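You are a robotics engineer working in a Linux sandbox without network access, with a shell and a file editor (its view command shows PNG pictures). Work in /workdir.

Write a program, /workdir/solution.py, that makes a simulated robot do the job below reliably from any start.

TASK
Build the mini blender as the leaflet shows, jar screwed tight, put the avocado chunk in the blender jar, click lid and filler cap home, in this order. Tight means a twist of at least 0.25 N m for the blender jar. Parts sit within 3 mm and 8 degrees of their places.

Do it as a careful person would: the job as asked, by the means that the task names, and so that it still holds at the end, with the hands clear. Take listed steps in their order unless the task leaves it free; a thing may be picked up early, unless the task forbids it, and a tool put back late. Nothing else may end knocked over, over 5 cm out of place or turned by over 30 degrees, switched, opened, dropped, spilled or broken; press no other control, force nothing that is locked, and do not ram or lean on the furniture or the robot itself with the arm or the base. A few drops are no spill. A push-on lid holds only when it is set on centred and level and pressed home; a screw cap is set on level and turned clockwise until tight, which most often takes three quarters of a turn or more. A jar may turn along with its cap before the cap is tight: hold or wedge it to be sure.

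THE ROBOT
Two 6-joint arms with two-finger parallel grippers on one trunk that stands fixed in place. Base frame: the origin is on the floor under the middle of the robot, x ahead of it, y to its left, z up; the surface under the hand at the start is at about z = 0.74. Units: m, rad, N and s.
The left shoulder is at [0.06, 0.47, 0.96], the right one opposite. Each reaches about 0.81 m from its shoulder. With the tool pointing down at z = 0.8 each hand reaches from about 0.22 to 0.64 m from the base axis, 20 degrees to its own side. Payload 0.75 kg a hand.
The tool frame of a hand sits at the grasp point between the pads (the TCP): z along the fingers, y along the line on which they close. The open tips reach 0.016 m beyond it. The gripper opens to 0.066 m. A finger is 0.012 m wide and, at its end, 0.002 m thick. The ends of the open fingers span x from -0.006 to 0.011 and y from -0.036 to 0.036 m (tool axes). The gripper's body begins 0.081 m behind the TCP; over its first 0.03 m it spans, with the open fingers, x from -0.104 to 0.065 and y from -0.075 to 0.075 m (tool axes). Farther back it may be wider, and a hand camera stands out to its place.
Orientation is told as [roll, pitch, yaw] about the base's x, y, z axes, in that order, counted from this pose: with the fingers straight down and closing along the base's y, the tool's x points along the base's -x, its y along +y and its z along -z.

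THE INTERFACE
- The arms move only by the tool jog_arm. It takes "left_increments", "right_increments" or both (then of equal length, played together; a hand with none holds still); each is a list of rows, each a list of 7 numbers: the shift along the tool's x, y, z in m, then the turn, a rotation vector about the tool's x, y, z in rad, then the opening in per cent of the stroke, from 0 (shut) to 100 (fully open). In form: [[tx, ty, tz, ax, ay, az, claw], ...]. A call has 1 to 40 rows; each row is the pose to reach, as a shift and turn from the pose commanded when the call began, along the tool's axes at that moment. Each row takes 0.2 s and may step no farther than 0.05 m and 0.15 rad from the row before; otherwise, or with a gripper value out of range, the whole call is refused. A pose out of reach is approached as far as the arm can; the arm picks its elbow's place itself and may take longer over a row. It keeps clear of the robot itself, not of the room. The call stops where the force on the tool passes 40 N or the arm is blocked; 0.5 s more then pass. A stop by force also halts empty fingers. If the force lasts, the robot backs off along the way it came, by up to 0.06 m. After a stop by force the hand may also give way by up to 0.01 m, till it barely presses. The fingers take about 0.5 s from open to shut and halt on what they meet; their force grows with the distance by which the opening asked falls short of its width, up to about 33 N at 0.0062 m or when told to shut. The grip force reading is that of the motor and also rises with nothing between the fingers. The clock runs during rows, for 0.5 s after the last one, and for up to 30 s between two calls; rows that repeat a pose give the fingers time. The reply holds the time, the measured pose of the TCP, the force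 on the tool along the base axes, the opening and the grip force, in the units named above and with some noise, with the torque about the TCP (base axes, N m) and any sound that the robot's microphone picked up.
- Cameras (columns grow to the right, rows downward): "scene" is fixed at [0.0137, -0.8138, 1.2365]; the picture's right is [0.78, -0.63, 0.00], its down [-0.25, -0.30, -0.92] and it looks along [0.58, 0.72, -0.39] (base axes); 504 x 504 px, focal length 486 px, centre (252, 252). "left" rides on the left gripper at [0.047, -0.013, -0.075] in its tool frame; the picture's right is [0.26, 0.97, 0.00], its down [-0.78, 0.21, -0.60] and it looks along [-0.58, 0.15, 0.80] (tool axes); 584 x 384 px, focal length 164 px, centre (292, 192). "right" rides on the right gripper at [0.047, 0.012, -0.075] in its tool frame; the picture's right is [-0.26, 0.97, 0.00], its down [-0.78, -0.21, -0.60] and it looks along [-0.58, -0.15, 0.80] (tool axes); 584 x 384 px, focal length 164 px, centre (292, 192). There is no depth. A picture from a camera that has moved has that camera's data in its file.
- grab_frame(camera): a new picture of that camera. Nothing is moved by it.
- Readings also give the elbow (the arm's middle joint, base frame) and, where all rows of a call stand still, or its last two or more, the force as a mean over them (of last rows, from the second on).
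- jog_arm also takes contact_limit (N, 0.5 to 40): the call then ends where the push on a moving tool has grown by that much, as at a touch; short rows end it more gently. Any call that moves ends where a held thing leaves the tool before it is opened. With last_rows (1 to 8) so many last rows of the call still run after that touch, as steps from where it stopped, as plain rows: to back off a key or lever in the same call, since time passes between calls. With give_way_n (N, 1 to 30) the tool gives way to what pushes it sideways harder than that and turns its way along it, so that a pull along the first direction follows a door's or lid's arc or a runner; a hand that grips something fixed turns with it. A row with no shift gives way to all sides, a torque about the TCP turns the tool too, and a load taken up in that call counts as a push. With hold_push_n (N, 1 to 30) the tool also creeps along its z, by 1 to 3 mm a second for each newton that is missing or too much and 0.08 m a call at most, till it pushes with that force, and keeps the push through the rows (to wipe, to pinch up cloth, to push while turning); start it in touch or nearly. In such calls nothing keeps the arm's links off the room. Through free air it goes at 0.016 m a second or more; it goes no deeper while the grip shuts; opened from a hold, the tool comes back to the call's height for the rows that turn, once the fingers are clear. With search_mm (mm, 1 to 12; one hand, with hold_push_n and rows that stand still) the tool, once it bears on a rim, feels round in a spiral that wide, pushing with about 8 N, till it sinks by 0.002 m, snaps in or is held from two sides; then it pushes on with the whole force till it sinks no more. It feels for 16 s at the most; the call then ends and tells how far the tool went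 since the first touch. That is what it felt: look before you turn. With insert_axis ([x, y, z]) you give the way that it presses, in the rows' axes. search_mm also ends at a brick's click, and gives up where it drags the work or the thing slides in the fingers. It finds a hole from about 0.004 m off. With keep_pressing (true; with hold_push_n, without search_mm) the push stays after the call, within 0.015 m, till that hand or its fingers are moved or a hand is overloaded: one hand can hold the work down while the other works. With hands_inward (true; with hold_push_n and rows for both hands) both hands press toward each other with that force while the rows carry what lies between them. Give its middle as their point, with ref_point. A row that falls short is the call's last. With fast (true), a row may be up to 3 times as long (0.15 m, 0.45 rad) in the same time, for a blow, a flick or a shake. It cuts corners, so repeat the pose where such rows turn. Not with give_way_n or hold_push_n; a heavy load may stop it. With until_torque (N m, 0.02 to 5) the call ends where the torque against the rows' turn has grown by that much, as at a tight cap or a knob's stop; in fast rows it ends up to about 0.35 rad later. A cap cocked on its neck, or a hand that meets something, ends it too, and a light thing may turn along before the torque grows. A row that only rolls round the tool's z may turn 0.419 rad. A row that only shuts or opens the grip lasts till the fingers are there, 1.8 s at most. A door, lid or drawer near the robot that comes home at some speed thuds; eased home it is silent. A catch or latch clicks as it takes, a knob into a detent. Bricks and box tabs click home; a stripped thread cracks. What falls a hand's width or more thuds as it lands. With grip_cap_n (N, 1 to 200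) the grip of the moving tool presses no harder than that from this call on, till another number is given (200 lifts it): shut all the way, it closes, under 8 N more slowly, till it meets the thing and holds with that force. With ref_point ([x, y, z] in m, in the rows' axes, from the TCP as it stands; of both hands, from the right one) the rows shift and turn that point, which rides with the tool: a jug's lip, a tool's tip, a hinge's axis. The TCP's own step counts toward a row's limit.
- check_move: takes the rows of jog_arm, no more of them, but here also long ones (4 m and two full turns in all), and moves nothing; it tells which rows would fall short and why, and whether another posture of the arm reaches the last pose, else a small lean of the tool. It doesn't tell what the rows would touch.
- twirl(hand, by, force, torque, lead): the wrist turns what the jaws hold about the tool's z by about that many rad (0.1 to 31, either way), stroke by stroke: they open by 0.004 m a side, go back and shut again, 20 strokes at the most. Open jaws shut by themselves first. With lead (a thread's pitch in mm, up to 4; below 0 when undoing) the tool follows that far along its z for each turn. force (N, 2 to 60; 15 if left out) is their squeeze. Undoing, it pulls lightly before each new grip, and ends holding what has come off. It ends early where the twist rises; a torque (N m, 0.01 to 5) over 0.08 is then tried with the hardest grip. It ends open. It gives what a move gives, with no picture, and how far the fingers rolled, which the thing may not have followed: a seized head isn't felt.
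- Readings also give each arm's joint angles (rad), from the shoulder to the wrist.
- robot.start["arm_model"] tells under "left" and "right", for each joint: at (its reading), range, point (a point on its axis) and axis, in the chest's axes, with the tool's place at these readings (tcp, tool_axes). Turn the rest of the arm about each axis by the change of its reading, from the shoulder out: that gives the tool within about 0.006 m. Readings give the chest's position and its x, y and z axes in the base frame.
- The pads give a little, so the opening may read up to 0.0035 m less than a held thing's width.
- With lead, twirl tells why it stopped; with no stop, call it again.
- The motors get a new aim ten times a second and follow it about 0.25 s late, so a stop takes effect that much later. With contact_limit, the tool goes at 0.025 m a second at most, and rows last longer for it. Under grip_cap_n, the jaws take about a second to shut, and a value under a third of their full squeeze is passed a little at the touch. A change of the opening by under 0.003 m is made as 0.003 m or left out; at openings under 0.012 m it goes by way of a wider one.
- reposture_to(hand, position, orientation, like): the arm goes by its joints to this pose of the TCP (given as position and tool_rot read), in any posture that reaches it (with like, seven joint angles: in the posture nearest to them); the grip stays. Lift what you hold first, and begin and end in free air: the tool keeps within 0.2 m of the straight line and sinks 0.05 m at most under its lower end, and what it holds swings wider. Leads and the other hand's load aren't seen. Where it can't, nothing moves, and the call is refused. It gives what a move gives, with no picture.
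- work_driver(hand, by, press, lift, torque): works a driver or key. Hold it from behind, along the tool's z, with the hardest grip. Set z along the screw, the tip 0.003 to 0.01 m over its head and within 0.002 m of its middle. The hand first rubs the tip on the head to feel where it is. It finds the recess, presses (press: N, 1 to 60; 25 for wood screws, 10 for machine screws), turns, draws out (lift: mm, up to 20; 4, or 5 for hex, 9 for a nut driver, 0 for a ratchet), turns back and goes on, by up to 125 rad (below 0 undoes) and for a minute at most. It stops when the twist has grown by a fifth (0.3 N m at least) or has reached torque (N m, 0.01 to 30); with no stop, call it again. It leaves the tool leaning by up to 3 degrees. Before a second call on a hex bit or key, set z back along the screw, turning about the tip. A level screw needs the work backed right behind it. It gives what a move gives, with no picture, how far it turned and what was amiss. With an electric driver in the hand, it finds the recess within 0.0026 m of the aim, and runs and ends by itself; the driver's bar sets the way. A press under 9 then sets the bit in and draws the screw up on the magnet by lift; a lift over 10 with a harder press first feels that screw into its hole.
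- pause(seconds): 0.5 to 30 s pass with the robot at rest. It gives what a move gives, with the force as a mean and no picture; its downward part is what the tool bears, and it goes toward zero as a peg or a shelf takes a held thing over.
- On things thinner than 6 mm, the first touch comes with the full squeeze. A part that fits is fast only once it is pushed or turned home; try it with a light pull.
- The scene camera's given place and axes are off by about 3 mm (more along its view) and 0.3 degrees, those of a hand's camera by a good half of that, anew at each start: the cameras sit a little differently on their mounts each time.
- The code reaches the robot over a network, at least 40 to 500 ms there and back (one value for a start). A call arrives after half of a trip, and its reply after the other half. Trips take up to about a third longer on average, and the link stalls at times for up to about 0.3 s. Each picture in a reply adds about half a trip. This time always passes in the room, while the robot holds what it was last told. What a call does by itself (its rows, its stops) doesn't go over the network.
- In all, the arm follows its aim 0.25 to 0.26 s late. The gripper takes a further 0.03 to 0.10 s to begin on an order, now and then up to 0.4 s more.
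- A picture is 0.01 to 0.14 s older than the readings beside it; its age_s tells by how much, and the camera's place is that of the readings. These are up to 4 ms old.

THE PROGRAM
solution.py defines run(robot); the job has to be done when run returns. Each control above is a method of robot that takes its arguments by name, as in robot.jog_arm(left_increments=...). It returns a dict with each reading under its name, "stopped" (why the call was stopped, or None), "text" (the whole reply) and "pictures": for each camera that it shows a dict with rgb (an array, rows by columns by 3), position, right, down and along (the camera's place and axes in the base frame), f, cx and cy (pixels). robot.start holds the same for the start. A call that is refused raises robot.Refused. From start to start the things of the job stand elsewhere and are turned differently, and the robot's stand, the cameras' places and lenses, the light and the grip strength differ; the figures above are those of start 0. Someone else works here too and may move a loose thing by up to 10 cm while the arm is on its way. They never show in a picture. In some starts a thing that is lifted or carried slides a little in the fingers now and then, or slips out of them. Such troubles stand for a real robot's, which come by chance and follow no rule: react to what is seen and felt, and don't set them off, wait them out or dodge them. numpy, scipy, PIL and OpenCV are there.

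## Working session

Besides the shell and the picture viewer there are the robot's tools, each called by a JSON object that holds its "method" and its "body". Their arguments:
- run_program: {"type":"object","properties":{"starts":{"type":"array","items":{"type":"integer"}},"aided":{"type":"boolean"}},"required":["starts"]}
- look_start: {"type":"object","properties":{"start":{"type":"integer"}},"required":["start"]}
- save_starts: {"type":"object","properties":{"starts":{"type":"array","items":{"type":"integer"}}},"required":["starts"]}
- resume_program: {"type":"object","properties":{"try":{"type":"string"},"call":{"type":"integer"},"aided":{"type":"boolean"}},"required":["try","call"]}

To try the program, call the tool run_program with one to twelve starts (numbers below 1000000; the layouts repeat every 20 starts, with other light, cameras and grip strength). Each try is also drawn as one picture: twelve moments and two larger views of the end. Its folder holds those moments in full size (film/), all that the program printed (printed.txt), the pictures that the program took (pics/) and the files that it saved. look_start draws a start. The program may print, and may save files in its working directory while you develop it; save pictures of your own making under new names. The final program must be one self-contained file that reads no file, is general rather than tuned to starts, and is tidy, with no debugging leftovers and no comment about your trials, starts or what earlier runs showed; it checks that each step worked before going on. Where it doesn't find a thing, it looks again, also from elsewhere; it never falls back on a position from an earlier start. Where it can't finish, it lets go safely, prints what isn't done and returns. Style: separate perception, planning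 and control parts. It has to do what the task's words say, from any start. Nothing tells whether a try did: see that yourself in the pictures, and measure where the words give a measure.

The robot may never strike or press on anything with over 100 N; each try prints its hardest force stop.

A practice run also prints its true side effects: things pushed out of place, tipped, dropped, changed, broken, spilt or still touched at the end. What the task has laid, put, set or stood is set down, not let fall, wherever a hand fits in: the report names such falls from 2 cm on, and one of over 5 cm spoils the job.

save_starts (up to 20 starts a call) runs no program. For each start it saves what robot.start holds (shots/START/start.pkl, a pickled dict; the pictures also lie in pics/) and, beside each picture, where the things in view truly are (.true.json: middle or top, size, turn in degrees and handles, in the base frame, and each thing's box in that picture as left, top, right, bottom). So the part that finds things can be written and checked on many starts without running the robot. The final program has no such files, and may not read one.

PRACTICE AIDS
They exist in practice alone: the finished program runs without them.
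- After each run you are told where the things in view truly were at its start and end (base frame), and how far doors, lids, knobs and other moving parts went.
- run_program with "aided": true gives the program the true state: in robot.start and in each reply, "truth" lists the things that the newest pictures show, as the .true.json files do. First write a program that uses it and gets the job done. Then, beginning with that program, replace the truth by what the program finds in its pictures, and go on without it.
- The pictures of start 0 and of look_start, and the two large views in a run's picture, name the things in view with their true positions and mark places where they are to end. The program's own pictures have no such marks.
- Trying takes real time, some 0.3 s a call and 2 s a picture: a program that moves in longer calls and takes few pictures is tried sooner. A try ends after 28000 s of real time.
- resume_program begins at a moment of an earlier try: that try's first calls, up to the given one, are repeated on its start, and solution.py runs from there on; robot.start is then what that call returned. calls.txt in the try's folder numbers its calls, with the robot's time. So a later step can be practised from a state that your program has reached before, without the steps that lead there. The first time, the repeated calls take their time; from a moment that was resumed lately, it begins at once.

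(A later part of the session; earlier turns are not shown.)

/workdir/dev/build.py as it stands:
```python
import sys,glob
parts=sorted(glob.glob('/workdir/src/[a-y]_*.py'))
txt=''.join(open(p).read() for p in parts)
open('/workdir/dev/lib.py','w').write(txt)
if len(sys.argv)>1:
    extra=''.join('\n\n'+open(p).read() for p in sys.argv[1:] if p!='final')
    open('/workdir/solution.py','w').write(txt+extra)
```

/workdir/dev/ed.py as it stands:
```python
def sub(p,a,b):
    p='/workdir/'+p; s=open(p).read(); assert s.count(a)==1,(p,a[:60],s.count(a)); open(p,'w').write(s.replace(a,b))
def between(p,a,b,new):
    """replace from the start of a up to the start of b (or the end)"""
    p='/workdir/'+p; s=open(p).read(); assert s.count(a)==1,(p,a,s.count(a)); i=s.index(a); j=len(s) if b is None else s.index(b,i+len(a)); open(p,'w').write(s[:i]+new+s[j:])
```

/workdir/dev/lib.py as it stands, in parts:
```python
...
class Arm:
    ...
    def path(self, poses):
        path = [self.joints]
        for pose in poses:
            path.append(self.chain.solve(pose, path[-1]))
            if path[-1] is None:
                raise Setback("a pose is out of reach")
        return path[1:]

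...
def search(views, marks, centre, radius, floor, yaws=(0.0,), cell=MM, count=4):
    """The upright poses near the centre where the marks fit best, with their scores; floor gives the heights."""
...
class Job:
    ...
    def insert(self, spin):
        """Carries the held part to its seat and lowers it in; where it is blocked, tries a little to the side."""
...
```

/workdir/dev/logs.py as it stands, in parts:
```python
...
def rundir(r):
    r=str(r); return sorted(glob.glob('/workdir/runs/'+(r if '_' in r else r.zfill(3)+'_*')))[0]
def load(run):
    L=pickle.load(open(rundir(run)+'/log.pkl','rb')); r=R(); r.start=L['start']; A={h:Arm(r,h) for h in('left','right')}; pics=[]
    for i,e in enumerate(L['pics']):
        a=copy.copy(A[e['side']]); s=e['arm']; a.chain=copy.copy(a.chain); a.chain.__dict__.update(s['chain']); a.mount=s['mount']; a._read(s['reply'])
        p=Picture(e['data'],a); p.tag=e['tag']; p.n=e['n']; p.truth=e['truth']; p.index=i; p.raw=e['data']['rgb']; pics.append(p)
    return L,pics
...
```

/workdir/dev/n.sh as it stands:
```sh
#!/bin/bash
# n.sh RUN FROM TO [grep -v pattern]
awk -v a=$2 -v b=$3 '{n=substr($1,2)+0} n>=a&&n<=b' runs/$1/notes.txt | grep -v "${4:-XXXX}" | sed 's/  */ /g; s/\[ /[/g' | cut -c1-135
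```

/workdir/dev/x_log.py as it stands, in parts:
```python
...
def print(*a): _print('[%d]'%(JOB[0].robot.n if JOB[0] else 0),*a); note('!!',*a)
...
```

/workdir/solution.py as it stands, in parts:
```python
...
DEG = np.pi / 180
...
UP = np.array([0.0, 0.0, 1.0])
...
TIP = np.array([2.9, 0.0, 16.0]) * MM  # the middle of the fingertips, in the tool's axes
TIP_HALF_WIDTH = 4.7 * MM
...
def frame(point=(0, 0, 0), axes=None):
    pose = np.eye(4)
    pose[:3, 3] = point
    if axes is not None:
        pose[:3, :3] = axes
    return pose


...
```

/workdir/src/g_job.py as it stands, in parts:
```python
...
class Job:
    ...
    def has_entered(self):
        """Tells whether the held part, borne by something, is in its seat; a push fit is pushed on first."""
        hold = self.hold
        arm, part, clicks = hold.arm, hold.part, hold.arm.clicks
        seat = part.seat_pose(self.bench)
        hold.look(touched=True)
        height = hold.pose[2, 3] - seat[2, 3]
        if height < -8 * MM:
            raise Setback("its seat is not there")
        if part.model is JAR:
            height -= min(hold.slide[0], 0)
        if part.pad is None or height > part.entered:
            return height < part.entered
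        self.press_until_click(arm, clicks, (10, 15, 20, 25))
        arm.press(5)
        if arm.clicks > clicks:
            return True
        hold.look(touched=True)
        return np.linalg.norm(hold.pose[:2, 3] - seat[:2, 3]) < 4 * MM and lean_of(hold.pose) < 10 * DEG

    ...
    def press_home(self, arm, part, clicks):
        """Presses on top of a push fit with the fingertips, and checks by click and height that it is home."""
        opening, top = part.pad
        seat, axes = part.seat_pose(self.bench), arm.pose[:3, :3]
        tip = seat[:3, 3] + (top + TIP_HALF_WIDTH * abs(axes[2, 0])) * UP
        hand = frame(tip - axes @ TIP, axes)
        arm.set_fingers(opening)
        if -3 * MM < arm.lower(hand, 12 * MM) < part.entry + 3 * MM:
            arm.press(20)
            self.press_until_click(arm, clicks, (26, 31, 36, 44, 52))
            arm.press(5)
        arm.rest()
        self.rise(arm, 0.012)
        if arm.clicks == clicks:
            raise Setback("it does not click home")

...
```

{"method": "run_program", "body": {"starts": [42,50,51,52,53,54,55,58], "aided": true}}

```text
start 42: the program ran to its end; ended at 1031 s after 622 calls; force stops 0; side effects: none; picture: runs/043_start42/film.png
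truly, at the start (base frame, m): jar collar middle [0.4, 0.097, 0.762], turned -30.0 degrees; spindle plate middle [0.495, 0.202, 0.758], turned -70.0 degrees; sealing ring middle [0.487, 0.095, 0.748], turned -90.0 degrees; drive coupling middle [0.32, 0.087, 0.751], turned -90.0 degrees; speed knob middle [0.357, 0.296, 0.748], turned 0.0 degrees; blunt beater middle [0.378, 0.223, 0.753], turned -179.0 degrees; blender jar middle [0.457, -0.323, 0.799], turned -96.0 degrees; avocado chunk middle [0.332, -0.224, 0.757], turned 109.0 degrees; blender jar top [0.455, -0.338, 0.759], turned 84.0 degrees; jar lid middle [0.36, -0.334, 0.755], turned -96.0 degrees; filler cap middle [0.28, -0.336, 0.754], turned -96.0 degrees; pink drying tray middle [0.385, -0.286, 0.746], turned -96.0 degrees; blue drying tray middle [0.405, 0.147, 0.747], turned -90.0 degrees; mini blender base middle [0.445, -0.078, 0.782], turned -90.0 degrees; hair towel middle [0.602, -0.561, 0.761], its own corners [[0.678, -0.485, 0.743], [0.61, -0.542, 0.743], [0.463, -0.507, 0.778], [0.566, -0.684, 0.746]], 28% lying open
truly, at the end (base frame, m): jar collar middle [0.363, -0.042, 0.829], turned -91.0 degrees; spindle plate middle [0.364, -0.041, 0.84], turned -102.0 degrees; sealing ring middle [0.364, -0.041, 0.835], turned -109.0 degrees; speed knob middle [0.284, -0.039, 0.774], turned -92.0 degrees; blunt beater middle [0.364, -0.041, 0.853], turned 164.0 degrees; blender jar middle [0.377, -0.036, 0.893], turned -159.0 degrees; avocado chunk middle [0.351, -0.04, 0.872], turned 94.0 degrees; blender jar top [0.363, -0.042, 0.853], turned 21.0 degrees; jar lid middle [0.363, -0.042, 0.953], turned -73.0 degrees; filler cap middle [0.363, -0.042, 0.968], turned -66.0 degrees; pink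 drying tray middle [0.385, -0.286, 0.746], turned -96.0 degrees; hair towel middle [0.602, -0.561, 0.761], its own corners [[0.678, -0.485, 0.743], [0.61, -0.542, 0.743], [0.463, -0.507, 0.778], [0.566, -0.684, 0.746]], 28% lying open
[622] The job is done.

start 50: the program ran to its end; ended at 1067 s after 619 calls; force stops 0; side effects: none; picture: runs/043_start50/film.png
truly, at the start (base frame, m): jar collar middle [0.4, 0.297, 0.762], turned -30.0 degrees; spindle plate middle [0.495, 0.402, 0.758], turned -70.0 degrees; sealing ring middle [0.487, 0.295, 0.748], turned -90.0 degrees; drive coupling middle [0.32, 0.287, 0.751], turned -90.0 degrees; speed knob middle [0.405, 0.482, 0.748], turned -102.0 degrees; blunt beater middle [0.352, 0.391, 0.752], turned -139.0 degrees; blender jar middle [0.471, -0.111, 0.799], turned -77.0 degrees; avocado chunk middle [0.321, -0.057, 0.757], turned 128.0 degrees; blender jar top [0.474, -0.125, 0.759], turned 103.0 degrees; jar lid middle [0.383, -0.151, 0.755], turned -77.0 degrees; filler cap middle [0.307, -0.179, 0.754], turned -77.0 degrees; pink drying tray middle [0.391, -0.098, 0.746], turned -77.0 degrees; mini blender base middle [0.445, 0.122, 0.782], turned -90.0 degrees; blue drying tray middle [0.405, 0.347, 0.747], turned -90.0 degrees
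truly, at the end (base frame, m): jar collar middle [0.363, 0.091, 0.829], turned -88.0 degrees; spindle plate middle [0.363, 0.09, 0.84], turned -110.0 degrees; sealing ring middle [0.363, 0.09, 0.835], turned -124.0 degrees; speed knob middle [0.284, 0.088, 0.774], turned -89.0 degrees; blunt beater middle [0.363, 0.09, 0.853], turned -175.0 degrees; blender jar middle [0.378, 0.093, 0.893], turned -172.0 degrees; avocado chunk middle [0.357, 0.083, 0.874], turned 131.0 degrees; blender jar top [0.363, 0.091, 0.853], turned 8.0 degrees; jar lid middle [0.363, 0.091, 0.953], turned -90.0 degrees; filler cap middle [0.363, 0.091, 0.968], turned -29.0 degrees; blue drying tray middle [0.405, 0.347, 0.747], turned -90.0 degrees; brush cushion middle [0.483, -0.597, 0.746], turned -5.0 degrees; yellow t-shirt middle [0.621, 0.383, 0.772], its own corners (two of the hem, then the upper outer ends) [[0.701, 0.387, 0.741], [0.629, 0.379, 0.741], [0.573, 0.481, 0.741], [0.677, 0.306, 0.741]], the middle of its top edge [0.538, 0.406, 0.746], 21% lying open; hair towel middle [0.602, -0.361, 0.761], its own corners [[0.678, -0.285, 0.743], [0.61, -0.342, 0.743], [0.463, -0.307, 0.778], [0.566, -0.484, 0.746]], 28% lying open
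[619] The job is done.

start 51: the program ran to its end; ended at 1074 s after 643 calls; force stops 0; side effects: none; picture: runs/043_start51/film.png
truly, at the start (base frame, m): jar collar middle [0.45, 0.147, 0.762], turned -30.0 degrees; spindle plate middle [0.545, 0.252, 0.758], turned -70.0 degrees; sealing ring middle [0.537, 0.145, 0.748], turned -90.0 degrees; drive coupling middle [0.37, 0.137, 0.751], turned -90.0 degrees; speed knob middle [0.522, 0.347, 0.748], turned 164.0 degrees; blunt beater middle [0.384, 0.244, 0.752], turned -79.0 degrees; blender jar middle [0.485, -0.288, 0.799], turned -91.0 degrees; avocado chunk middle [0.351, -0.2, 0.757], turned 114.0 degrees; blender jar top [0.485, -0.303, 0.759], turned 89.0 degrees; jar lid middle [0.39, -0.307, 0.755], turned -91.0 degrees; filler cap middle [0.309, -0.316, 0.754], turned -91.0 degrees; pink drying tray middle [0.41, -0.257, 0.746], turned -91.0 degrees; mini blender base middle [0.495, -0.028, 0.782], turned -90.0 degrees; blue drying tray middle [0.455, 0.197, 0.747], turned -90.0 degrees
truly, at the end (base frame, m): jar collar middle [0.366, -0.016, 0.829], turned -91.0 degrees; spindle plate middle [0.367, -0.016, 0.84], turned -93.0 degrees; sealing ring middle [0.367, -0.017, 0.835], turned -126.0 degrees; speed knob middle [0.288, -0.016, 0.774], turned -91.0 degrees; blunt beater middle [0.367, -0.016, 0.854], turned -99.0 degrees; blender jar middle [0.381, -0.014, 0.893], turned -173.0 degrees; avocado chunk middle [0.358, -0.008, 0.873], turned 60.0 degrees; blender jar top [0.366, -0.016, 0.853], turned 7.0 degrees; jar lid middle [0.366, -0.016, 0.953], turned -61.0 degrees; filler cap middle [0.366, -0.016, 0.968], turned -61.0 degrees; pink drying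 tray middle [0.41, -0.257, 0.746], turned -91.0 degrees
[643] The job is done.

start 52: the program ran to its end; ended at 998 s after 660 calls; force stops 2, the hardest at 46 N; side effects: none; picture: runs/043_start52/film.png
truly, at the start (base frame, m): jar collar middle [0.4, 0.097, 0.762], turned -30.0 degrees; spindle plate middle [0.495, 0.202, 0.758], turned -70.0 degrees; sealing ring middle [0.487, 0.095, 0.748], turned -90.0 degrees; drive coupling middle [0.32, 0.087, 0.751], turned -90.0 degrees; speed knob middle [0.291, 0.164, 0.752], turned 153.0 degrees; blunt beater middle [0.387, 0.298, 0.748], turned 79.0 degrees; blender jar middle [0.468, -0.306, 0.799], turned -83.0 degrees; avocado chunk middle [0.324, -0.238, 0.757], turned 122.0 degrees; blender jar top [0.47, -0.321, 0.759], turned 97.0 degrees; jar lid middle [0.376, -0.338, 0.755], turned -83.0 degrees; filler cap middle [0.298, -0.358, 0.754], turned -83.0 degrees; mini blender base middle [0.445, -0.078, 0.782], turned -90.0 degrees; blue drying tray middle [0.405, 0.147, 0.747], turned -90.0 degrees; yellow t-shirt middle [0.621, 0.183, 0.771], its own corners (two of the hem, then the upper outer ends) [[0.701, 0.187, 0.741], [0.629, 0.179, 0.741], [0.573, 0.281, 0.741], [0.677, 0.106, 0.741]], the middle of its top edge [0.538, 0.206, 0.746], 21% lying open; pink drying tray middle [0.39, -0.286, 0.746], turned -83.0 degrees
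truly, at the end (base frame, m): jar collar middle [0.359, -0.039, 0.829], turned -93.0 degrees; spindle plate middle [0.36, -0.039, 0.84], turned -90.0 degrees; sealing ring middle [0.359, -0.04, 0.835], turned -91.0 degrees; speed knob middle [0.281, -0.035, 0.774], turned -94.0 degrees; blunt beater middle [0.359, -0.038, 0.855], turned 55.0 degrees; blender jar middle [0.372, -0.031, 0.893], turned -147.0 degrees; avocado chunk middle [0.348, -0.041, 0.875], turned 102.0 degrees; blender jar top [0.359, -0.039, 0.853], turned 33.0 degrees; jar lid middle [0.359, -0.039, 0.953], turned -56.0 degrees; filler cap middle [0.359, -0.039, 0.968], turned -56.0 degrees; pink drying tray middle [0.39, -0.286, 0.746], turned -83.0 degrees; hair towel middle [0.602, -0.561, 0.761], its own corners [[0.678, -0.485, 0.743], [0.61, -0.542, 0.743], [0.463, -0.507, 0.778], [0.566, -0.684, 0.746]], 28% lying open
[660] The job is done.

start 53: the program ran to its end; ended at 1002 s after 653 calls; force stops 0; side effects: none; picture: runs/043_start53/film.png
truly, at the start (base frame, m): jar collar middle [0.45, 0.247, 0.762], turned -30.0 degrees; spindle plate middle [0.545, 0.352, 0.758], turned -70.0 degrees; sealing ring middle [0.537, 0.245, 0.748], turned -90.0 degrees; drive coupling middle [0.37, 0.237, 0.751], turned -90.0 degrees; speed knob middle [0.293, 0.324, 0.748], turned -156.0 degrees; blunt beater middle [0.39, 0.448, 0.748], turned -53.0 degrees; blender jar middle [0.521, -0.179, 0.799], turned -86.0 degrees; avocado chunk middle [0.381, -0.102, 0.757], turned 119.0 degrees; blender jar top [0.522, -0.194, 0.759], turned 94.0 degrees; jar lid middle [0.427, -0.205, 0.755], turned -86.0 degrees; filler cap middle [0.348, -0.221, 0.754],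 turned -86.0 degrees; pink drying tray middle [0.444, -0.154, 0.746], turned -86.0 degrees; mini blender base middle [0.495, 0.072, 0.782], turned -90.0 degrees; blue drying tray middle [0.455, 0.297, 0.747], turned -90.0 degrees
truly, at the end (base frame, m): jar collar middle [0.37, 0.034, 0.829], turned -87.0 degrees; spindle plate middle [0.37, 0.034, 0.84], turned -108.0 degrees; sealing ring middle [0.371, 0.034, 0.835], turned -116.0 degrees; speed knob middle [0.291, 0.029, 0.774], turned -86.0 degrees; blunt beater middle [0.37, 0.034, 0.853], turned -98.0 degrees; blender jar middle [0.377, 0.02, 0.893], turned 116.0 degrees; avocado chunk middle [0.368, 0.043, 0.874], turned -121.0 degrees; blender jar top [0.37, 0.034, 0.853], turned -64.0 degrees; jar lid middle [0.37, 0.034, 0.953], turned -49.0 degrees; filler cap middle [0.37, 0.034, 0.968], turned -23.0 degrees; blue drying tray middle [0.455, 0.297, 0.747], turned -90.0 degrees; brush cushion middle [0.534, -0.647, 0.746], turned -5.0 degrees
[486] Put the avocado chunk in: it slipped out of the fingers.
[653] The job is done.

start 54: the program ran to its end; ended at 1000 s after 639 calls; force stops 0; side effects: none; picture: runs/043_start54/film.png
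truly, at the start (base frame, m): jar collar middle [0.45, 0.247, 0.762], turned -30.0 degrees; spindle plate middle [0.545, 0.352, 0.758], turned -70.0 degrees; sealing ring middle [0.537, 0.245, 0.748], turned -90.0 degrees; drive coupling middle [0.37, 0.237, 0.751], turned -90.0 degrees; speed knob middle [0.47, 0.342, 0.753], turned -171.0 degrees; blunt beater middle [0.351, 0.444, 0.748], turned -51.0 degrees; blender jar middle [0.529, -0.16, 0.799], turned -89.0 degrees; avocado chunk middle [0.393, -0.075, 0.757], turned 116.0 degrees; blender jar top [0.529, -0.175, 0.759], turned 91.0 degrees; jar lid middle [0.434, -0.181, 0.755], turned -89.0 degrees; filler cap middle [0.354, -0.192, 0.754], turned -89.0 degrees; pink drying tray middle [0.453, -0.131, 0.746], turned -89.0 degrees; mini blender base middle [0.495, 0.072, 0.782], turned -90.0 degrees; blue drying tray middle [0.455, 0.297, 0.747], turned -90.0 degrees
truly, at the end (base frame, m): jar collar middle [0.368, 0.054, 0.829], turned -92.0 degrees; spindle plate middle [0.368, 0.054, 0.84], turned -118.0 degrees; sealing ring middle [0.369, 0.055, 0.835], turned -124.0 degrees; speed knob middle [0.289, 0.055, 0.774], turned -92.0 degrees; blunt beater middle [0.368, 0.054, 0.853], turned -108.0 degrees; blender jar middle [0.382, 0.048, 0.893], turned 155.0 degrees; avocado chunk middle [0.376, 0.061, 0.874], turned -117.0 degrees; blender jar top [0.368, 0.054, 0.853], turned -25.0 degrees; jar lid middle [0.368, 0.054, 0.953], turned -44.0 degrees; filler cap middle [0.368, 0.054, 0.968], turned -31.0 degrees; blue drying tray middle [0.456, 0.298, 0.747], turned -90.0 degrees; brush cushion middle [0.533, -0.647, 0.746], turned -5.0 degrees
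[639] The job is done.

start 55: the program ran to its end; ended at 951 s after 628 calls; force stops 0; side effects: none; picture: runs/043_start55/film.png
truly, at the start (base frame, m): jar collar middle [0.45, 0.147, 0.762], turned -30.0 degrees; spindle plate middle [0.545, 0.252, 0.758], turned -70.0 degrees; sealing ring middle [0.537, 0.145, 0.748], turned -90.0 degrees; drive coupling middle [0.37, 0.137, 0.751], turned -90.0 degrees; speed knob middle [0.342, 0.35, 0.748], turned -87.0 degrees; blunt beater middle [0.297, 0.265, 0.748], turned 175.0 degrees; blender jar middle [0.515, -0.261, 0.799], turned -90.0 degrees; avocado chunk middle [0.38, -0.175, 0.757], turned 115.0 degrees; blender jar top [0.515, -0.276, 0.759], turned 90.0 degrees; jar lid middle [0.42, -0.281, 0.755], turned -90.0 degrees; filler cap middle [0.34, -0.291, 0.754], turned -90.0 degrees; blue drying tray middle [0.455, 0.197, 0.747], turned -90.0 degrees; mini blender base middle [0.495, -0.028, 0.782], turned -90.0 degrees; pink drying tray middle [0.44, -0.231, 0.746], turned -90.0 degrees; yellow t-shirt middle [0.671, 0.233, 0.772], its own corners (two of the hem, then the upper outer ends) [[0.751, 0.237, 0.741], [0.679, 0.229, 0.741], [0.623, 0.331, 0.741], [0.727, 0.156, 0.741]], the middle of its top edge [0.588, 0.256, 0.746], 21% lying open
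truly, at the end (base frame, m): jar collar middle [0.374, -0.02, 0.829], turned -91.0 degrees; spindle plate middle [0.374, -0.02, 0.84], turned -93.0 degrees; sealing ring middle [0.374, -0.019, 0.835], turned -121.0 degrees; speed knob middle [0.295, -0.019, 0.774], turned -91.0 degrees; blunt beater middle [0.374, -0.02, 0.853], turned 143.0 degrees; blender jar middle [0.389, -0.019, 0.893], turned -176.0 degrees; avocado chunk middle [0.374, -0.021, 0.874], turned -121.0 degrees; blender jar top [0.374, -0.02, 0.853], turned 4.0 degrees; jar lid middle [0.374, -0.02, 0.953], turned -60.0 degrees; filler cap middle [0.374, -0.02, 0.968], turned -62.0 degrees; pink drying tray middle [0.44, -0.231, 0.746], turned -90.0 degrees
[628] The job is done.

start 58: the program ran to its end; ended at 971 s after 623 calls; force stops 0; side effects: none; picture: runs/043_start58/film.png
truly, at the start (base frame, m): jar collar middle [0.5, 0.247, 0.762], turned -30.0 degrees; spindle plate middle [0.595, 0.352, 0.758], turned -70.0 degrees; sealing ring middle [0.587, 0.245, 0.748], turned -90.0 degrees; drive coupling middle [0.42, 0.237, 0.751], turned -90.0 degrees; speed knob middle [0.54, 0.45, 0.748], turned 80.0 degrees; blunt beater middle [0.473, 0.378, 0.753], turned 2.0 degrees; blender jar middle [0.542, -0.16, 0.799], turned -92.0 degrees; avocado chunk middle [0.41, -0.069, 0.757], turned 113.0 degrees; blender jar top [0.541, -0.175, 0.759], turned 88.0 degrees; jar lid middle [0.446, -0.176, 0.755], turned -92.0 degrees; filler cap middle [0.366, -0.184, 0.754], turned -92.0 degrees; pink drying tray middle [0.468, -0.127, 0.746], turned -92.0 degrees; mini blender base middle [0.545, 0.072, 0.782], turned -90.0 degrees; blue drying tray middle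 [0.505, 0.297, 0.747], turned -90.0 degrees
truly, at the end (base frame, m): jar collar middle [0.414, 0.059, 0.829], turned -91.0 degrees; spindle plate middle [0.414, 0.059, 0.84], turned -96.0 degrees; sealing ring middle [0.414, 0.059, 0.835], turned -119.0 degrees; speed knob middle [0.335, 0.061, 0.774], turned -91.0 degrees; blunt beater middle [0.414, 0.059, 0.853], turned -26.0 degrees; blender jar middle [0.429, 0.057, 0.893], turned 172.0 degrees; avocado chunk middle [0.411, 0.057, 0.875], turned -130.0 degrees; blender jar top [0.414, 0.059, 0.853], turned -8.0 degrees; jar lid middle [0.414, 0.059, 0.953], turned -109.0 degrees; filler cap middle [0.414, 0.059, 0.968], turned -34.0 degrees; blue drying tray middle [0.505, 0.297, 0.747], turned -90.0 degrees
[623] The job is done.
```

```bash
cd /workdir; for s in 52 51; do a=$(grep "===== Fit the beater" runs/043_start$s/notes.txt | head -1 | tr -d '[' | cut -d']' -f1); b=$(grep "===== Fit the blender jar" runs/043_start$s/notes.txt | head -1 | tr -d '[' | cut -d']' -f1); dev/n.sh 043_start$s $a $b "cand\|sift"; echo; done; grep -h "stopped" runs/043_start*/notes.txt; cat runs/043_start52/printed.txt | tail -5; ls runs/043_start52
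```

```text
[288] stack #43 sealing ring 0.72 0.96 [-0.1 0. -0.4] on [-0.2 -0.2 92.6] err [2.1 -0. 1. ] tilt 2/0
[288] ===== Fit the beater t=464
[288] plan left tilt 9 roll 0 room 12 [45.]
[292] see #44 beater 0.61 [-0.1 -0.1 0. ] err [-0.8 -0.1 0.2] -0 tilt 0/0
[301] glide [-0. -0.3 0.1] F2 w31.6
[309] stack #46 spindle plate 0.66 0.79 [-0. 0.2 0.3] on [-0. -0.1 86.5] err [2.3 0.4 0.7] tilt 0/0
[315] glide [0.1 -0.7 6.8] F9 w12.4
[318] press 10 z 116.6 F16
[319] press 15 z 116.0 F18
[320] press 20 z 115.5 F21
[321] press 25 z 115.2 F24
[323] entered True [-0.5 1.1 2.6] err [1.8 -0.4 -0.2] -1 tilt 1/0
[332] glide [1.1 -1.2 5.3] F10 w5.0
[334] press 20 z 124.0 F22
[335] press 26 z 124.0 F27
[336] press 31 z 123.9 F30
[337] press 36 z 123.5 F35
[338] stopped: stopped in row 3 (left hand): the force on the tool passed its limit at 45 N (the readings are from after the stop); the
[339] press 44 z 123.8 F0
[340] stopped: stopped in row 5 (left hand): the force on the tool passed its limit at 46 N (the readings are from after the stop); the
[340] heard: snap
[341] press 52 z 123.0 F1
[347] stack #49 beater 0.71 0.67 [0. 0. -0.5] on [0. 0.7 105.7] err [1.6 -0.8 0.3] 1 tilt 1/10
[347] ===== Fit the blender jar t=537
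[347] plan right tilt 5 roll 4 room 12 [45.]

[309] stack #49 sealing ring 0.74 1.00 [-0.1 -0. -0.7] on [0.6 -0.3 92.3] err [0.9 0.2 0.3] tilt 1/0
[309] ===== Fit the beater t=576
[309] plan left tilt 3 roll -0 room 11 [345.]
[313] see #50 beater 0.73 [0.2 -0.1 0.1] err [0.1 -0.3 0.3] 1 tilt 0/0
[321] glide [-1. 0.6 -0.4] F2 w32.0
[329] stack #52 spindle plate 0.71 0.57 [-0.2 0.5 0.7] on [0.5 0.1 86.4] err [2.5 0. 0.6] tilt 0/0
[335] glide [0.1 -0.1 7.7] F8 w13.0
[339] press 10 z 116.3 F14
[340] press 15 z 115.2 F20
[341] press 20 z 112.4 F21
[342] heard: snap
[342] press 25 z 110.4 F27
[343] entered True [-0.2 0.3 -0.9] err [1.4 0.4 0.3] 0 tilt 0/0
[353] glide [0.5 -0.4 0.7] F10 w5.7
[355] press 20 z 121.0 F26
[361] stack #54 beater 0.72 0.75 [0.3 -0.3 -0.4] on [-0.1 0.8 104.8] err [1.3 -0.3 0.6] -1 tilt 0/0
[361] ===== Fit the blender jar t=646
[361] plan right tilt 5 roll 4 room 12 [15.]

[338] stopped: stopped in row 3 (left hand): the force on the tool passed its limit at 45 N (the readings are from after the stop); the commanded pose is now the mea
[340] stopped: stopped in row 5 (left hand): the force on the tool passed its limit at 46 N (the readings are from after the stop); the commanded pose is now the mea
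[485] stopped: stopped in row 7 (right hand): the held thing left the tool; the commanded pose is now the measured one
[660] The job is done.
calls.txt
film
film.png
log.pkl
notes.txt
pics
printed.txt
solution.py
```

```bash
cd /workdir && python3 dev/js.py 043; grep -h "twists\|pinched" runs/043_start*/notes.txt | cut -c1-140
```

```text
043_42 r t5 r5 C[2. -0.2] P[1.8 0.8] C[0.9 -0.5] T[0.5 1.1 1. ] J[1.4 0.9]
043_50 r t25 r3 C[-1. 0.7] P[0. 3.6] C[-1. 1.4] s[1. -2.] T[-0.3 1.4 1.2] J[-1.3 3.4]
043_51 r t5 r4 C[1. -1.8] P[3.2 0.3] C[1.3 -2.5] T[1.2 0.4 0.6] J[1.9 -0.1]
043_52 r t5 r4 C[2.3 -1.1] P[4. 0.2] C[1.1 -0.6] s[-1.5 1. ] F[0.8 -0.3 1.6] J[1.7 -0.4] T[-0. -0.3 1.1] J[1.9 -0.4]
043_53 r t5 r-6 C[-4. 2.6] P[-3.8 -1.8] C[-4.2 2.3] T[0.2 0.8 2.7] J[-2.4 3.1]
043_54 r t13 r-7 C[-0.2 0.6] P[0.6 2.2] C[0.5 0.1] T[0.4 -0.5 0.7] J[0.7 1.4]
043_55 r t5 r4 C[0.2 0. ] P[0.5 1.5] C[-1.1 0.2] T[-0.5 1.1 0.9] J[-0.1 2.6]
043_58 r t24 r-8 C[-0.6 0.1] P[3.9 1.7] C[-1. 0.4] T[1. 1. 0.1] J[0.8 1.9]
[359] pinched #51 0.75 [ 0.2 -3.1  0.9  1.7  0.2  0.6] err [1.8 0.8 1.8] 1 tilt 1/2
[464] twists 35 [0.03, -0.01, 0.03, 0.02, 0.16, 0.27, 0.39, 0.53] max early 0.05
[363] pinched #51 0.55 [-0.2  0.5 -0.1 -0.5 -0.5 -0.7] err [0.  3.6 0.6] 0 tilt 1/0
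[464] twists 37 [0.01, 0.09, 0.17, 0.21, 0.23, 0.31, 0.46, 0.61] max early 0.09
[384] pinched #58 0.68 [-0.3 -1.   0.4  0.9 -0.3 -0.2] err [3.2 0.3 0.5] 0 tilt 1/1
[489] twists 37 [-0.0, 0.03, 0.18, 0.27, 0.39, 0.26, 0.47, 0.54] max early 0.07
[370] pinched #53 0.78 [ 0.  -2.7  0.7  1.6  0.1  0.2] err [4.  0.2 1.2] 1 tilt 1/2
[483] twists 39 [0.24, 0.34, 0.24, 0.38, 0.37, 0.28, 0.45, 0.53] max early 0.34
[360] pinched #51 0.63 [ 0.5 -3.3  0.7  1.6  0.2 -0.4] err [-3.8 -1.8  1.6] -0 tilt 1/2
[464] twists 34 [0.02, 0.05, 0.0, -0.01, 0.05, 0.23, 0.37, 0.5] max early 0.05
[386] pinched #58 0.66 [-1.6 -0.2  0.3  0.2 -0.3  2.3] err [0.6 2.2 0.7] 1 tilt 1/1
[487] twists 39 [0.24, 0.28, 0.26, 0.4, 0.39, 0.43, 0.34, 0.56] max early 0.28
[363] pinched #51 0.75 [ 0.1 -3.1  0.7  1.7  0.  -0.8] err [0.5 1.5 1.1] 1 tilt 2/2
[468] twists 39 [0.13, 0.2, 0.3, 0.31, 0.29, 0.32, 0.42, 0.52] max early 0.2
[366] pinched #51 0.60 [-1.8 -2.9  1.6  2.2 -0.8  1. ] err [3.9 1.7 0.7] 1 tilt 2/2
[474] twists 34 [0.04, 0.04, 0.04, 0.05, 0.06, 0.25, 0.34, 0.51] max early 0.09
```

```bash
cd /workdir && cat > /tmp/t.py <<'EOF'
import sys; sys.path.insert(0,'/workdir/dev')
from logs import *
L=pickle.load(open(rundir('043_start52')+'/log.pkl','rb'))
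for i,e in enumerate(L['pics']):
    if i>=44: t=e['truth']; print(i,e['n'],e['tag'],[(t[k]['centre'],t[k]['tilt'],t[k]['yaw']) for k in('blunt beater','spindle plate')]) if i<56 or i>62 else 0
for c in L['calls']:
    if 336<=c[0]<=342: print(c[0],c[2],[l[:230] for l in c[4]['text'].split('\n') if 'heard' in l or 'stopped' in l], c[4]['left_wrist_force'], c[4]['left_position'])
EOF
python3 /tmp/t.py; python3 dev/logs.py 043_start52 46,47,48,49 "(212,112,372,272)"
```

```text
44 292 beater [([0.387, 0.298, 0.748], 0, 79.0), ([0.359, -0.04, 0.84], 0, -103.0)]
45 303 beater [([0.387, 0.298, 0.748], 0, 79.0), ([0.359, -0.04, 0.84], 0, -103.0)]
46 309 beater [([0.359, -0.042, 0.884], 0, 42.0), ([0.359, -0.04, 0.84], 0, -103.0)]
47 317 beater [([0.36, -0.04, 0.859], 0, 43.0), ([0.36, -0.04, 0.84], 0, -103.0)]
48 323 beater [([0.359, -0.038, 0.857], 0, 43.0), ([0.359, -0.038, 0.84], 0, -103.0)]
49 347 beater [([0.36, -0.038, 0.854], 10, 42.0), ([0.36, -0.039, 0.84], 0, -103.0)]
50 351 jar [([0.36, -0.038, 0.854], 10, 42.0), ([0.36, -0.039, 0.84], 0, -103.0)]
51 354 jar [([0.36, -0.038, 0.854], 10, 42.0), ([0.36, -0.039, 0.84], 0, -103.0)]
52 368 jar [([0.36, -0.038, 0.854], 10, 42.0), ([0.36, -0.039, 0.84], 0, -103.0)]
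53 370 jar [([0.36, -0.038, 0.854], 10, 42.0), ([0.36, -0.039, 0.84], 0, -103.0)]
54 376 jar [([0.36, -0.038, 0.854], 10, 42.0), ([0.36, -0.039, 0.84], 0, -103.0)]
55 385 jar [([0.36, -0.038, 0.855], 8, 57.0), ([0.36, -0.039, 0.84], 1, -89.0)]
63 496 Put [([0.36, -0.038, 0.855], 4, 54.0), ([0.36, -0.039, 0.84], 0, -91.0)]
64 500 Put [([0.36, -0.038, 0.855], 4, 54.0), ([0.36, -0.039, 0.84], 0, -91.0)]
65 503 Put [([0.36, -0.038, 0.855], 4, 54.0), ([0.36, -0.039, 0.84], 0, -91.0)]
66 506 Put [([0.36, -0.038, 0.855], 4, 54.0), ([0.36, -0.039, 0.84], 0, -91.0)]
67 509 Put [([0.36, -0.038, 0.855], 4, 54.0), ([0.36, -0.039, 0.84], 0, -91.0)]
68 521 Put [([0.36, -0.038, 0.855], 4, 54.0), ([0.36, -0.039, 0.84], 0, -91.0)]
69 527 Put [([0.36, -0.038, 0.855], 4, 54.0), ([0.36, -0.039, 0.84], 0, -91.0)]
70 548 Put [([0.36, -0.038, 0.855], 3, 55.0), ([0.36, -0.038, 0.84], 0, -91.0)]
71 552 lid [([0.36, -0.038, 0.855], 3, 55.0), ([0.36, -0.038, 0.84], 0, -91.0)]
72 563 lid [([0.36, -0.038, 0.855], 3, 55.0), ([0.36, -0.038, 0.84], 0, -91.0)]
73 569 lid [([0.36, -0.038, 0.855], 3, 55.0), ([0.36, -0.038, 0.84], 0, -91.0)]
74 580 lid [([0.359, -0.038, 0.855], 3, 55.0), ([0.36, -0.038, 0.84], 0, -90.0)]
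75 601 lid [([0.359, -0.038, 0.855], 3, 56.0), ([0.359, -0.039, 0.84], 0, -90.0)]
76 605 cap [([0.359, -0.038, 0.855], 3, 56.0), ([0.359, -0.039, 0.84], 0, -90.0)]
77 615 cap [([0.359, -0.038, 0.855], 3, 56.0), ([0.359, -0.039, 0.84], 0, -90.0)]
78 621 cap [([0.359, -0.038, 0.855], 3, 56.0), ([0.359, -0.039, 0.84], 0, -90.0)]
79 633 cap [([0.359, -0.038, 0.855], 3, 56.0), ([0.36, -0.038, 0.84], 0, -90.0)]
80 659 cap [([0.359, -0.038, 0.855], 2, 55.0), ([0.36, -0.039, 0.84], 0, -90.0)]
336 jog_arm [] [-0.3, 0.9, 30.1] [0.3589, -0.0376, 0.8806]
337 jog_arm [] [1.0, -4.6, 36.0] [0.3588, -0.0374, 0.8802]
338 jog_arm ['stopped in row 3 (left hand): the force on the tool passed its limit at 45 N (the readings are from after the stop); the commanded pose is now the measured one'] [-0.7, 1.9, 0.5] [0.3587, -0.0373, 0.8803]
339 reposture_to [] [1.8, -4.0, 0.4] [0.3593, -0.0381, 0.8806]
340 jog_arm ['heard: snap', 'stopped in row 5 (left hand): the force on the tool passed its limit at 46 N (the readings are from after the stop); the commanded pose is now the measured one'] [-3.4, 4.3, -0.3] [0.3587, -0.0372, 0.8795]
341 reposture_to [] [2.5, -4.2, 0.8] [0.3592, -0.0381, 0.8797]
342 jog_arm [] [-2.7, 3.1, 8.0] [0.3589, -0.0376, 0.8796]
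```

View /tmp/a.png

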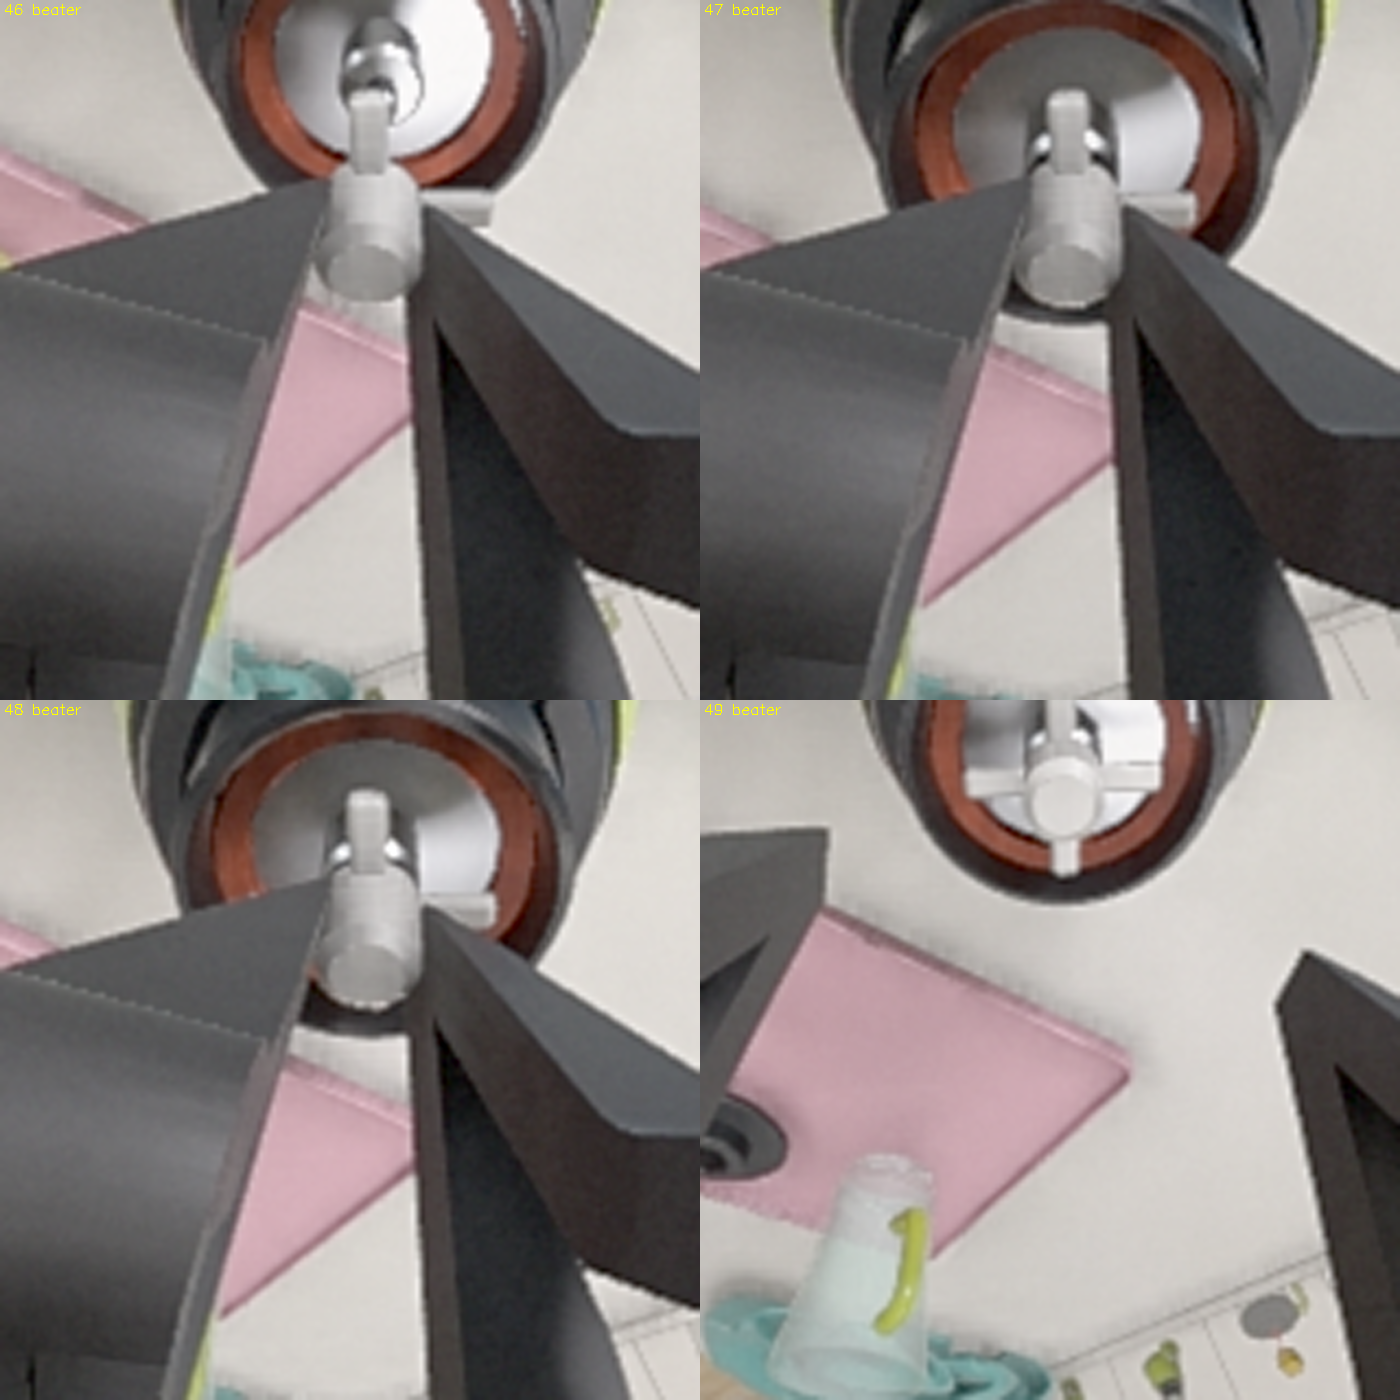

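```bash
cd /workdir && cat > dev/fits.py <<'EOF'
import sys; sys.path.insert(0,'/workdir/dev')
import glob,pickle,re,numpy as np
Z={'drive coupling':None,'speed knob':0.774,'jar collar':0.829,'spindle plate':0.840,'sealing ring':0.835,'blunt beater':0.853,'blender jar':0.893,'jar lid':0.953,'filler cap':0.968}
for r in sys.argv[1:]:
  for d in sorted(glob.glob('/workdir/runs/%s_*'%r)):
    try: L=pickle.load(open(d+'/log.pkl','rb'))
    except Exception: continue
    out=[];step=None;sn=False;tilt=''
    for l in open(d+'/notes.txt'):
        m=re.search(r'===== Fit the (.*) t=',l)
        if m: step=m.group(1).split()[-1][:3]; held=True
        m=re.search(r'plan \w+ tilt (\d+)',l)
        if m: tilt=m.group(1)
        if 'entered True' in l: held=False
        if 'heard: snap' in l: sn=True
        m=re.search(r'press (\d+) z',l)
        if m and sn and step in('cou','kno','bea','lid','cap'): out.append('%s/%s:%s%s'%(step,tilt,'h' if held else 'P',m.group(1))); sn=False
    t=L['pics'][-1]['truth']
    bad=['%s z%+d t%s'%(k.split()[-1],round(1000*(t[k]['centre'][2]-z)),t[k]['tilt']) for k,z in Z.items() if z and k in t and (abs(t[k]['centre'][2]-z)>0.0012 or t[k]['tilt']>1)]
    print(d[-11:],' '.join(out),'| cou',t['drive coupling']['centre'][2],t['drive coupling']['tilt'],bad or '')
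EOF
python3 dev/fits.py 041 042 043
```

```text
041_start40 cou/0:h20 kno/0:h20 bea/3:h20 lid/6:h15 cap/9:h15 | cou 0.819 0 
041_start41 cou/0:h25 kno/0:h20 bea/0:h15 lid/9:h15 cap/9:h10 | cou 0.819 0 
041_start43 cou/0:P20 kno/0:h20 bea/0:h25 lid/27:h10 cap/30:h20 | cou 0.819 0 
041_start46 cou/0:h20 kno/0:h20 bea/0:h20 lid/24:h20 cap/18:h20 | cou 0.819 0 
041_start48 cou/9:h20 kno/12:h20 bea/9:h25 | cou 0.819 0 ['beater z+0 t3', 'jar z-125 t89', 'lid z-198 t0', 'cap z-214 t0']
041_start56 cou/0:h25 kno/0:h20 bea/0:h20 lid/21:h20 cap/21:h10 | cou 0.819 0 
041_start57 cou/9:h20 kno/0:h20 bea/9:h25 lid/0:h10 cap/0:h10 | cou 0.819 0 
041_start59 cou/3:P26 kno/0:h25 bea/3:h20 lid/6:h15 cap/9:h15 | cou 0.819 0 
042_start42 cou/6:h25 kno/0:h20 bea/9:h20 | cou 0.819 0 ['collar z-55 t87', 'plate z-66 t91', 'ring z-61 t89', 'beater z-80 t91', 'jar z-120 t87', 'lid z-198 t0', 'cap z-214 t0']
042_start44 cou/3:h25 kno/0:h15 bea/6:h20 lid/6:h25 cap/6:h15 | cou 0.819 0 
042_start45 cou/0:h20 kno/0:h10 bea/0:h25 lid/21:h10 cap/21:h20 | cou 0.819 0 
042_start47 cou/6:h20 kno/0:h20 bea/9:h25 lid/0:h15 cap/0:h15 | cou 0.819 0 
042_start49 cou/0:h20 kno/0:h20 bea/0:h20 lid/9:h25 cap/9:h10 | cou 0.819 0 
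042_start50 cou/0:h20 kno/15:h25 bea/0:h25 lid/30:h20 | cou 0.819 0 ['cap z-214 t0']
042_start51 cou/3:h25 kno/0:h15 bea/3:h20 lid/6:h10 cap/9:h20 | cou 0.819 0 
042_start68 cou/9:h25 kno/12:h20 bea/12:h20 lid/0:h25 cap/3:h20 | cou 0.819 0 
043_start42 cou/6:h20 kno/0:h20 bea/9:h20 lid/0:h25 cap/3:h15 | cou 0.819 0 
043_start50 cou/0:h20 kno/15:h25 bea/0:h25 lid/27:h15 cap/30:h25 | cou 0.819 0 
043_start51 cou/3:h25 kno/0:h20 bea/3:h25 lid/6:h10 cap/6:h20 | cou 0.819 0 
043_start52 cou/6:P20 kno/21:h15 bea/9:P52 lid/0:h15 cap/3:h20 | cou 0.82 0 ['beater z+2 t2']
043_start53 cou/0:h20 kno/3:h15 bea/0:h15 lid/18:h15 cap/18:h10 | cou 0.819 0 
043_start54 cou/0:P20 kno/0:h20 bea/0:h25 lid/21:h10 cap/21:h15 | cou 0.82 0 
043_start55 cou/3:h25 kno/0:h15 bea/3:h15 lid/6:h20 cap/6:h20 | cou 0.819 0 
043_start58 cou/0:h25 kno/0:h15 bea/0:h20 lid/30:h20 cap/30:h25 | cou 0.819 0 ['beater z+0 t2']
```

```bash
cd /workdir && cat > /tmp/e.py <<'EOF'
import sys; sys.path.insert(0,'/workdir/dev')
from ed import *
sub('src/g_job.py','''        tip = seat[:3, 3] + (top + TIP_HALF_WIDTH * abs(axes[2, 0])) * UP
        hand = frame(tip - axes @ TIP, axes)
''','''        lower_edge = TIP - (TIP_HALF_WIDTH * np.clip(axes[2, 0] / np.sin(4 * DEG), -1, 1), 0, 0)
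        hand = frame(seat[:3, 3] + top * UP - axes @ lower_edge, axes)
''')
sub('src/g_job.py','(10, 15, 20, 25))','(10, 15, 20, 25, 30))')
EOF
python3 /tmp/e.py && python3 dev/build.py dev/x_log.py && python3 -c "import ast;ast.parse(open('solution.py').read())"
```

```text
(no output)
```

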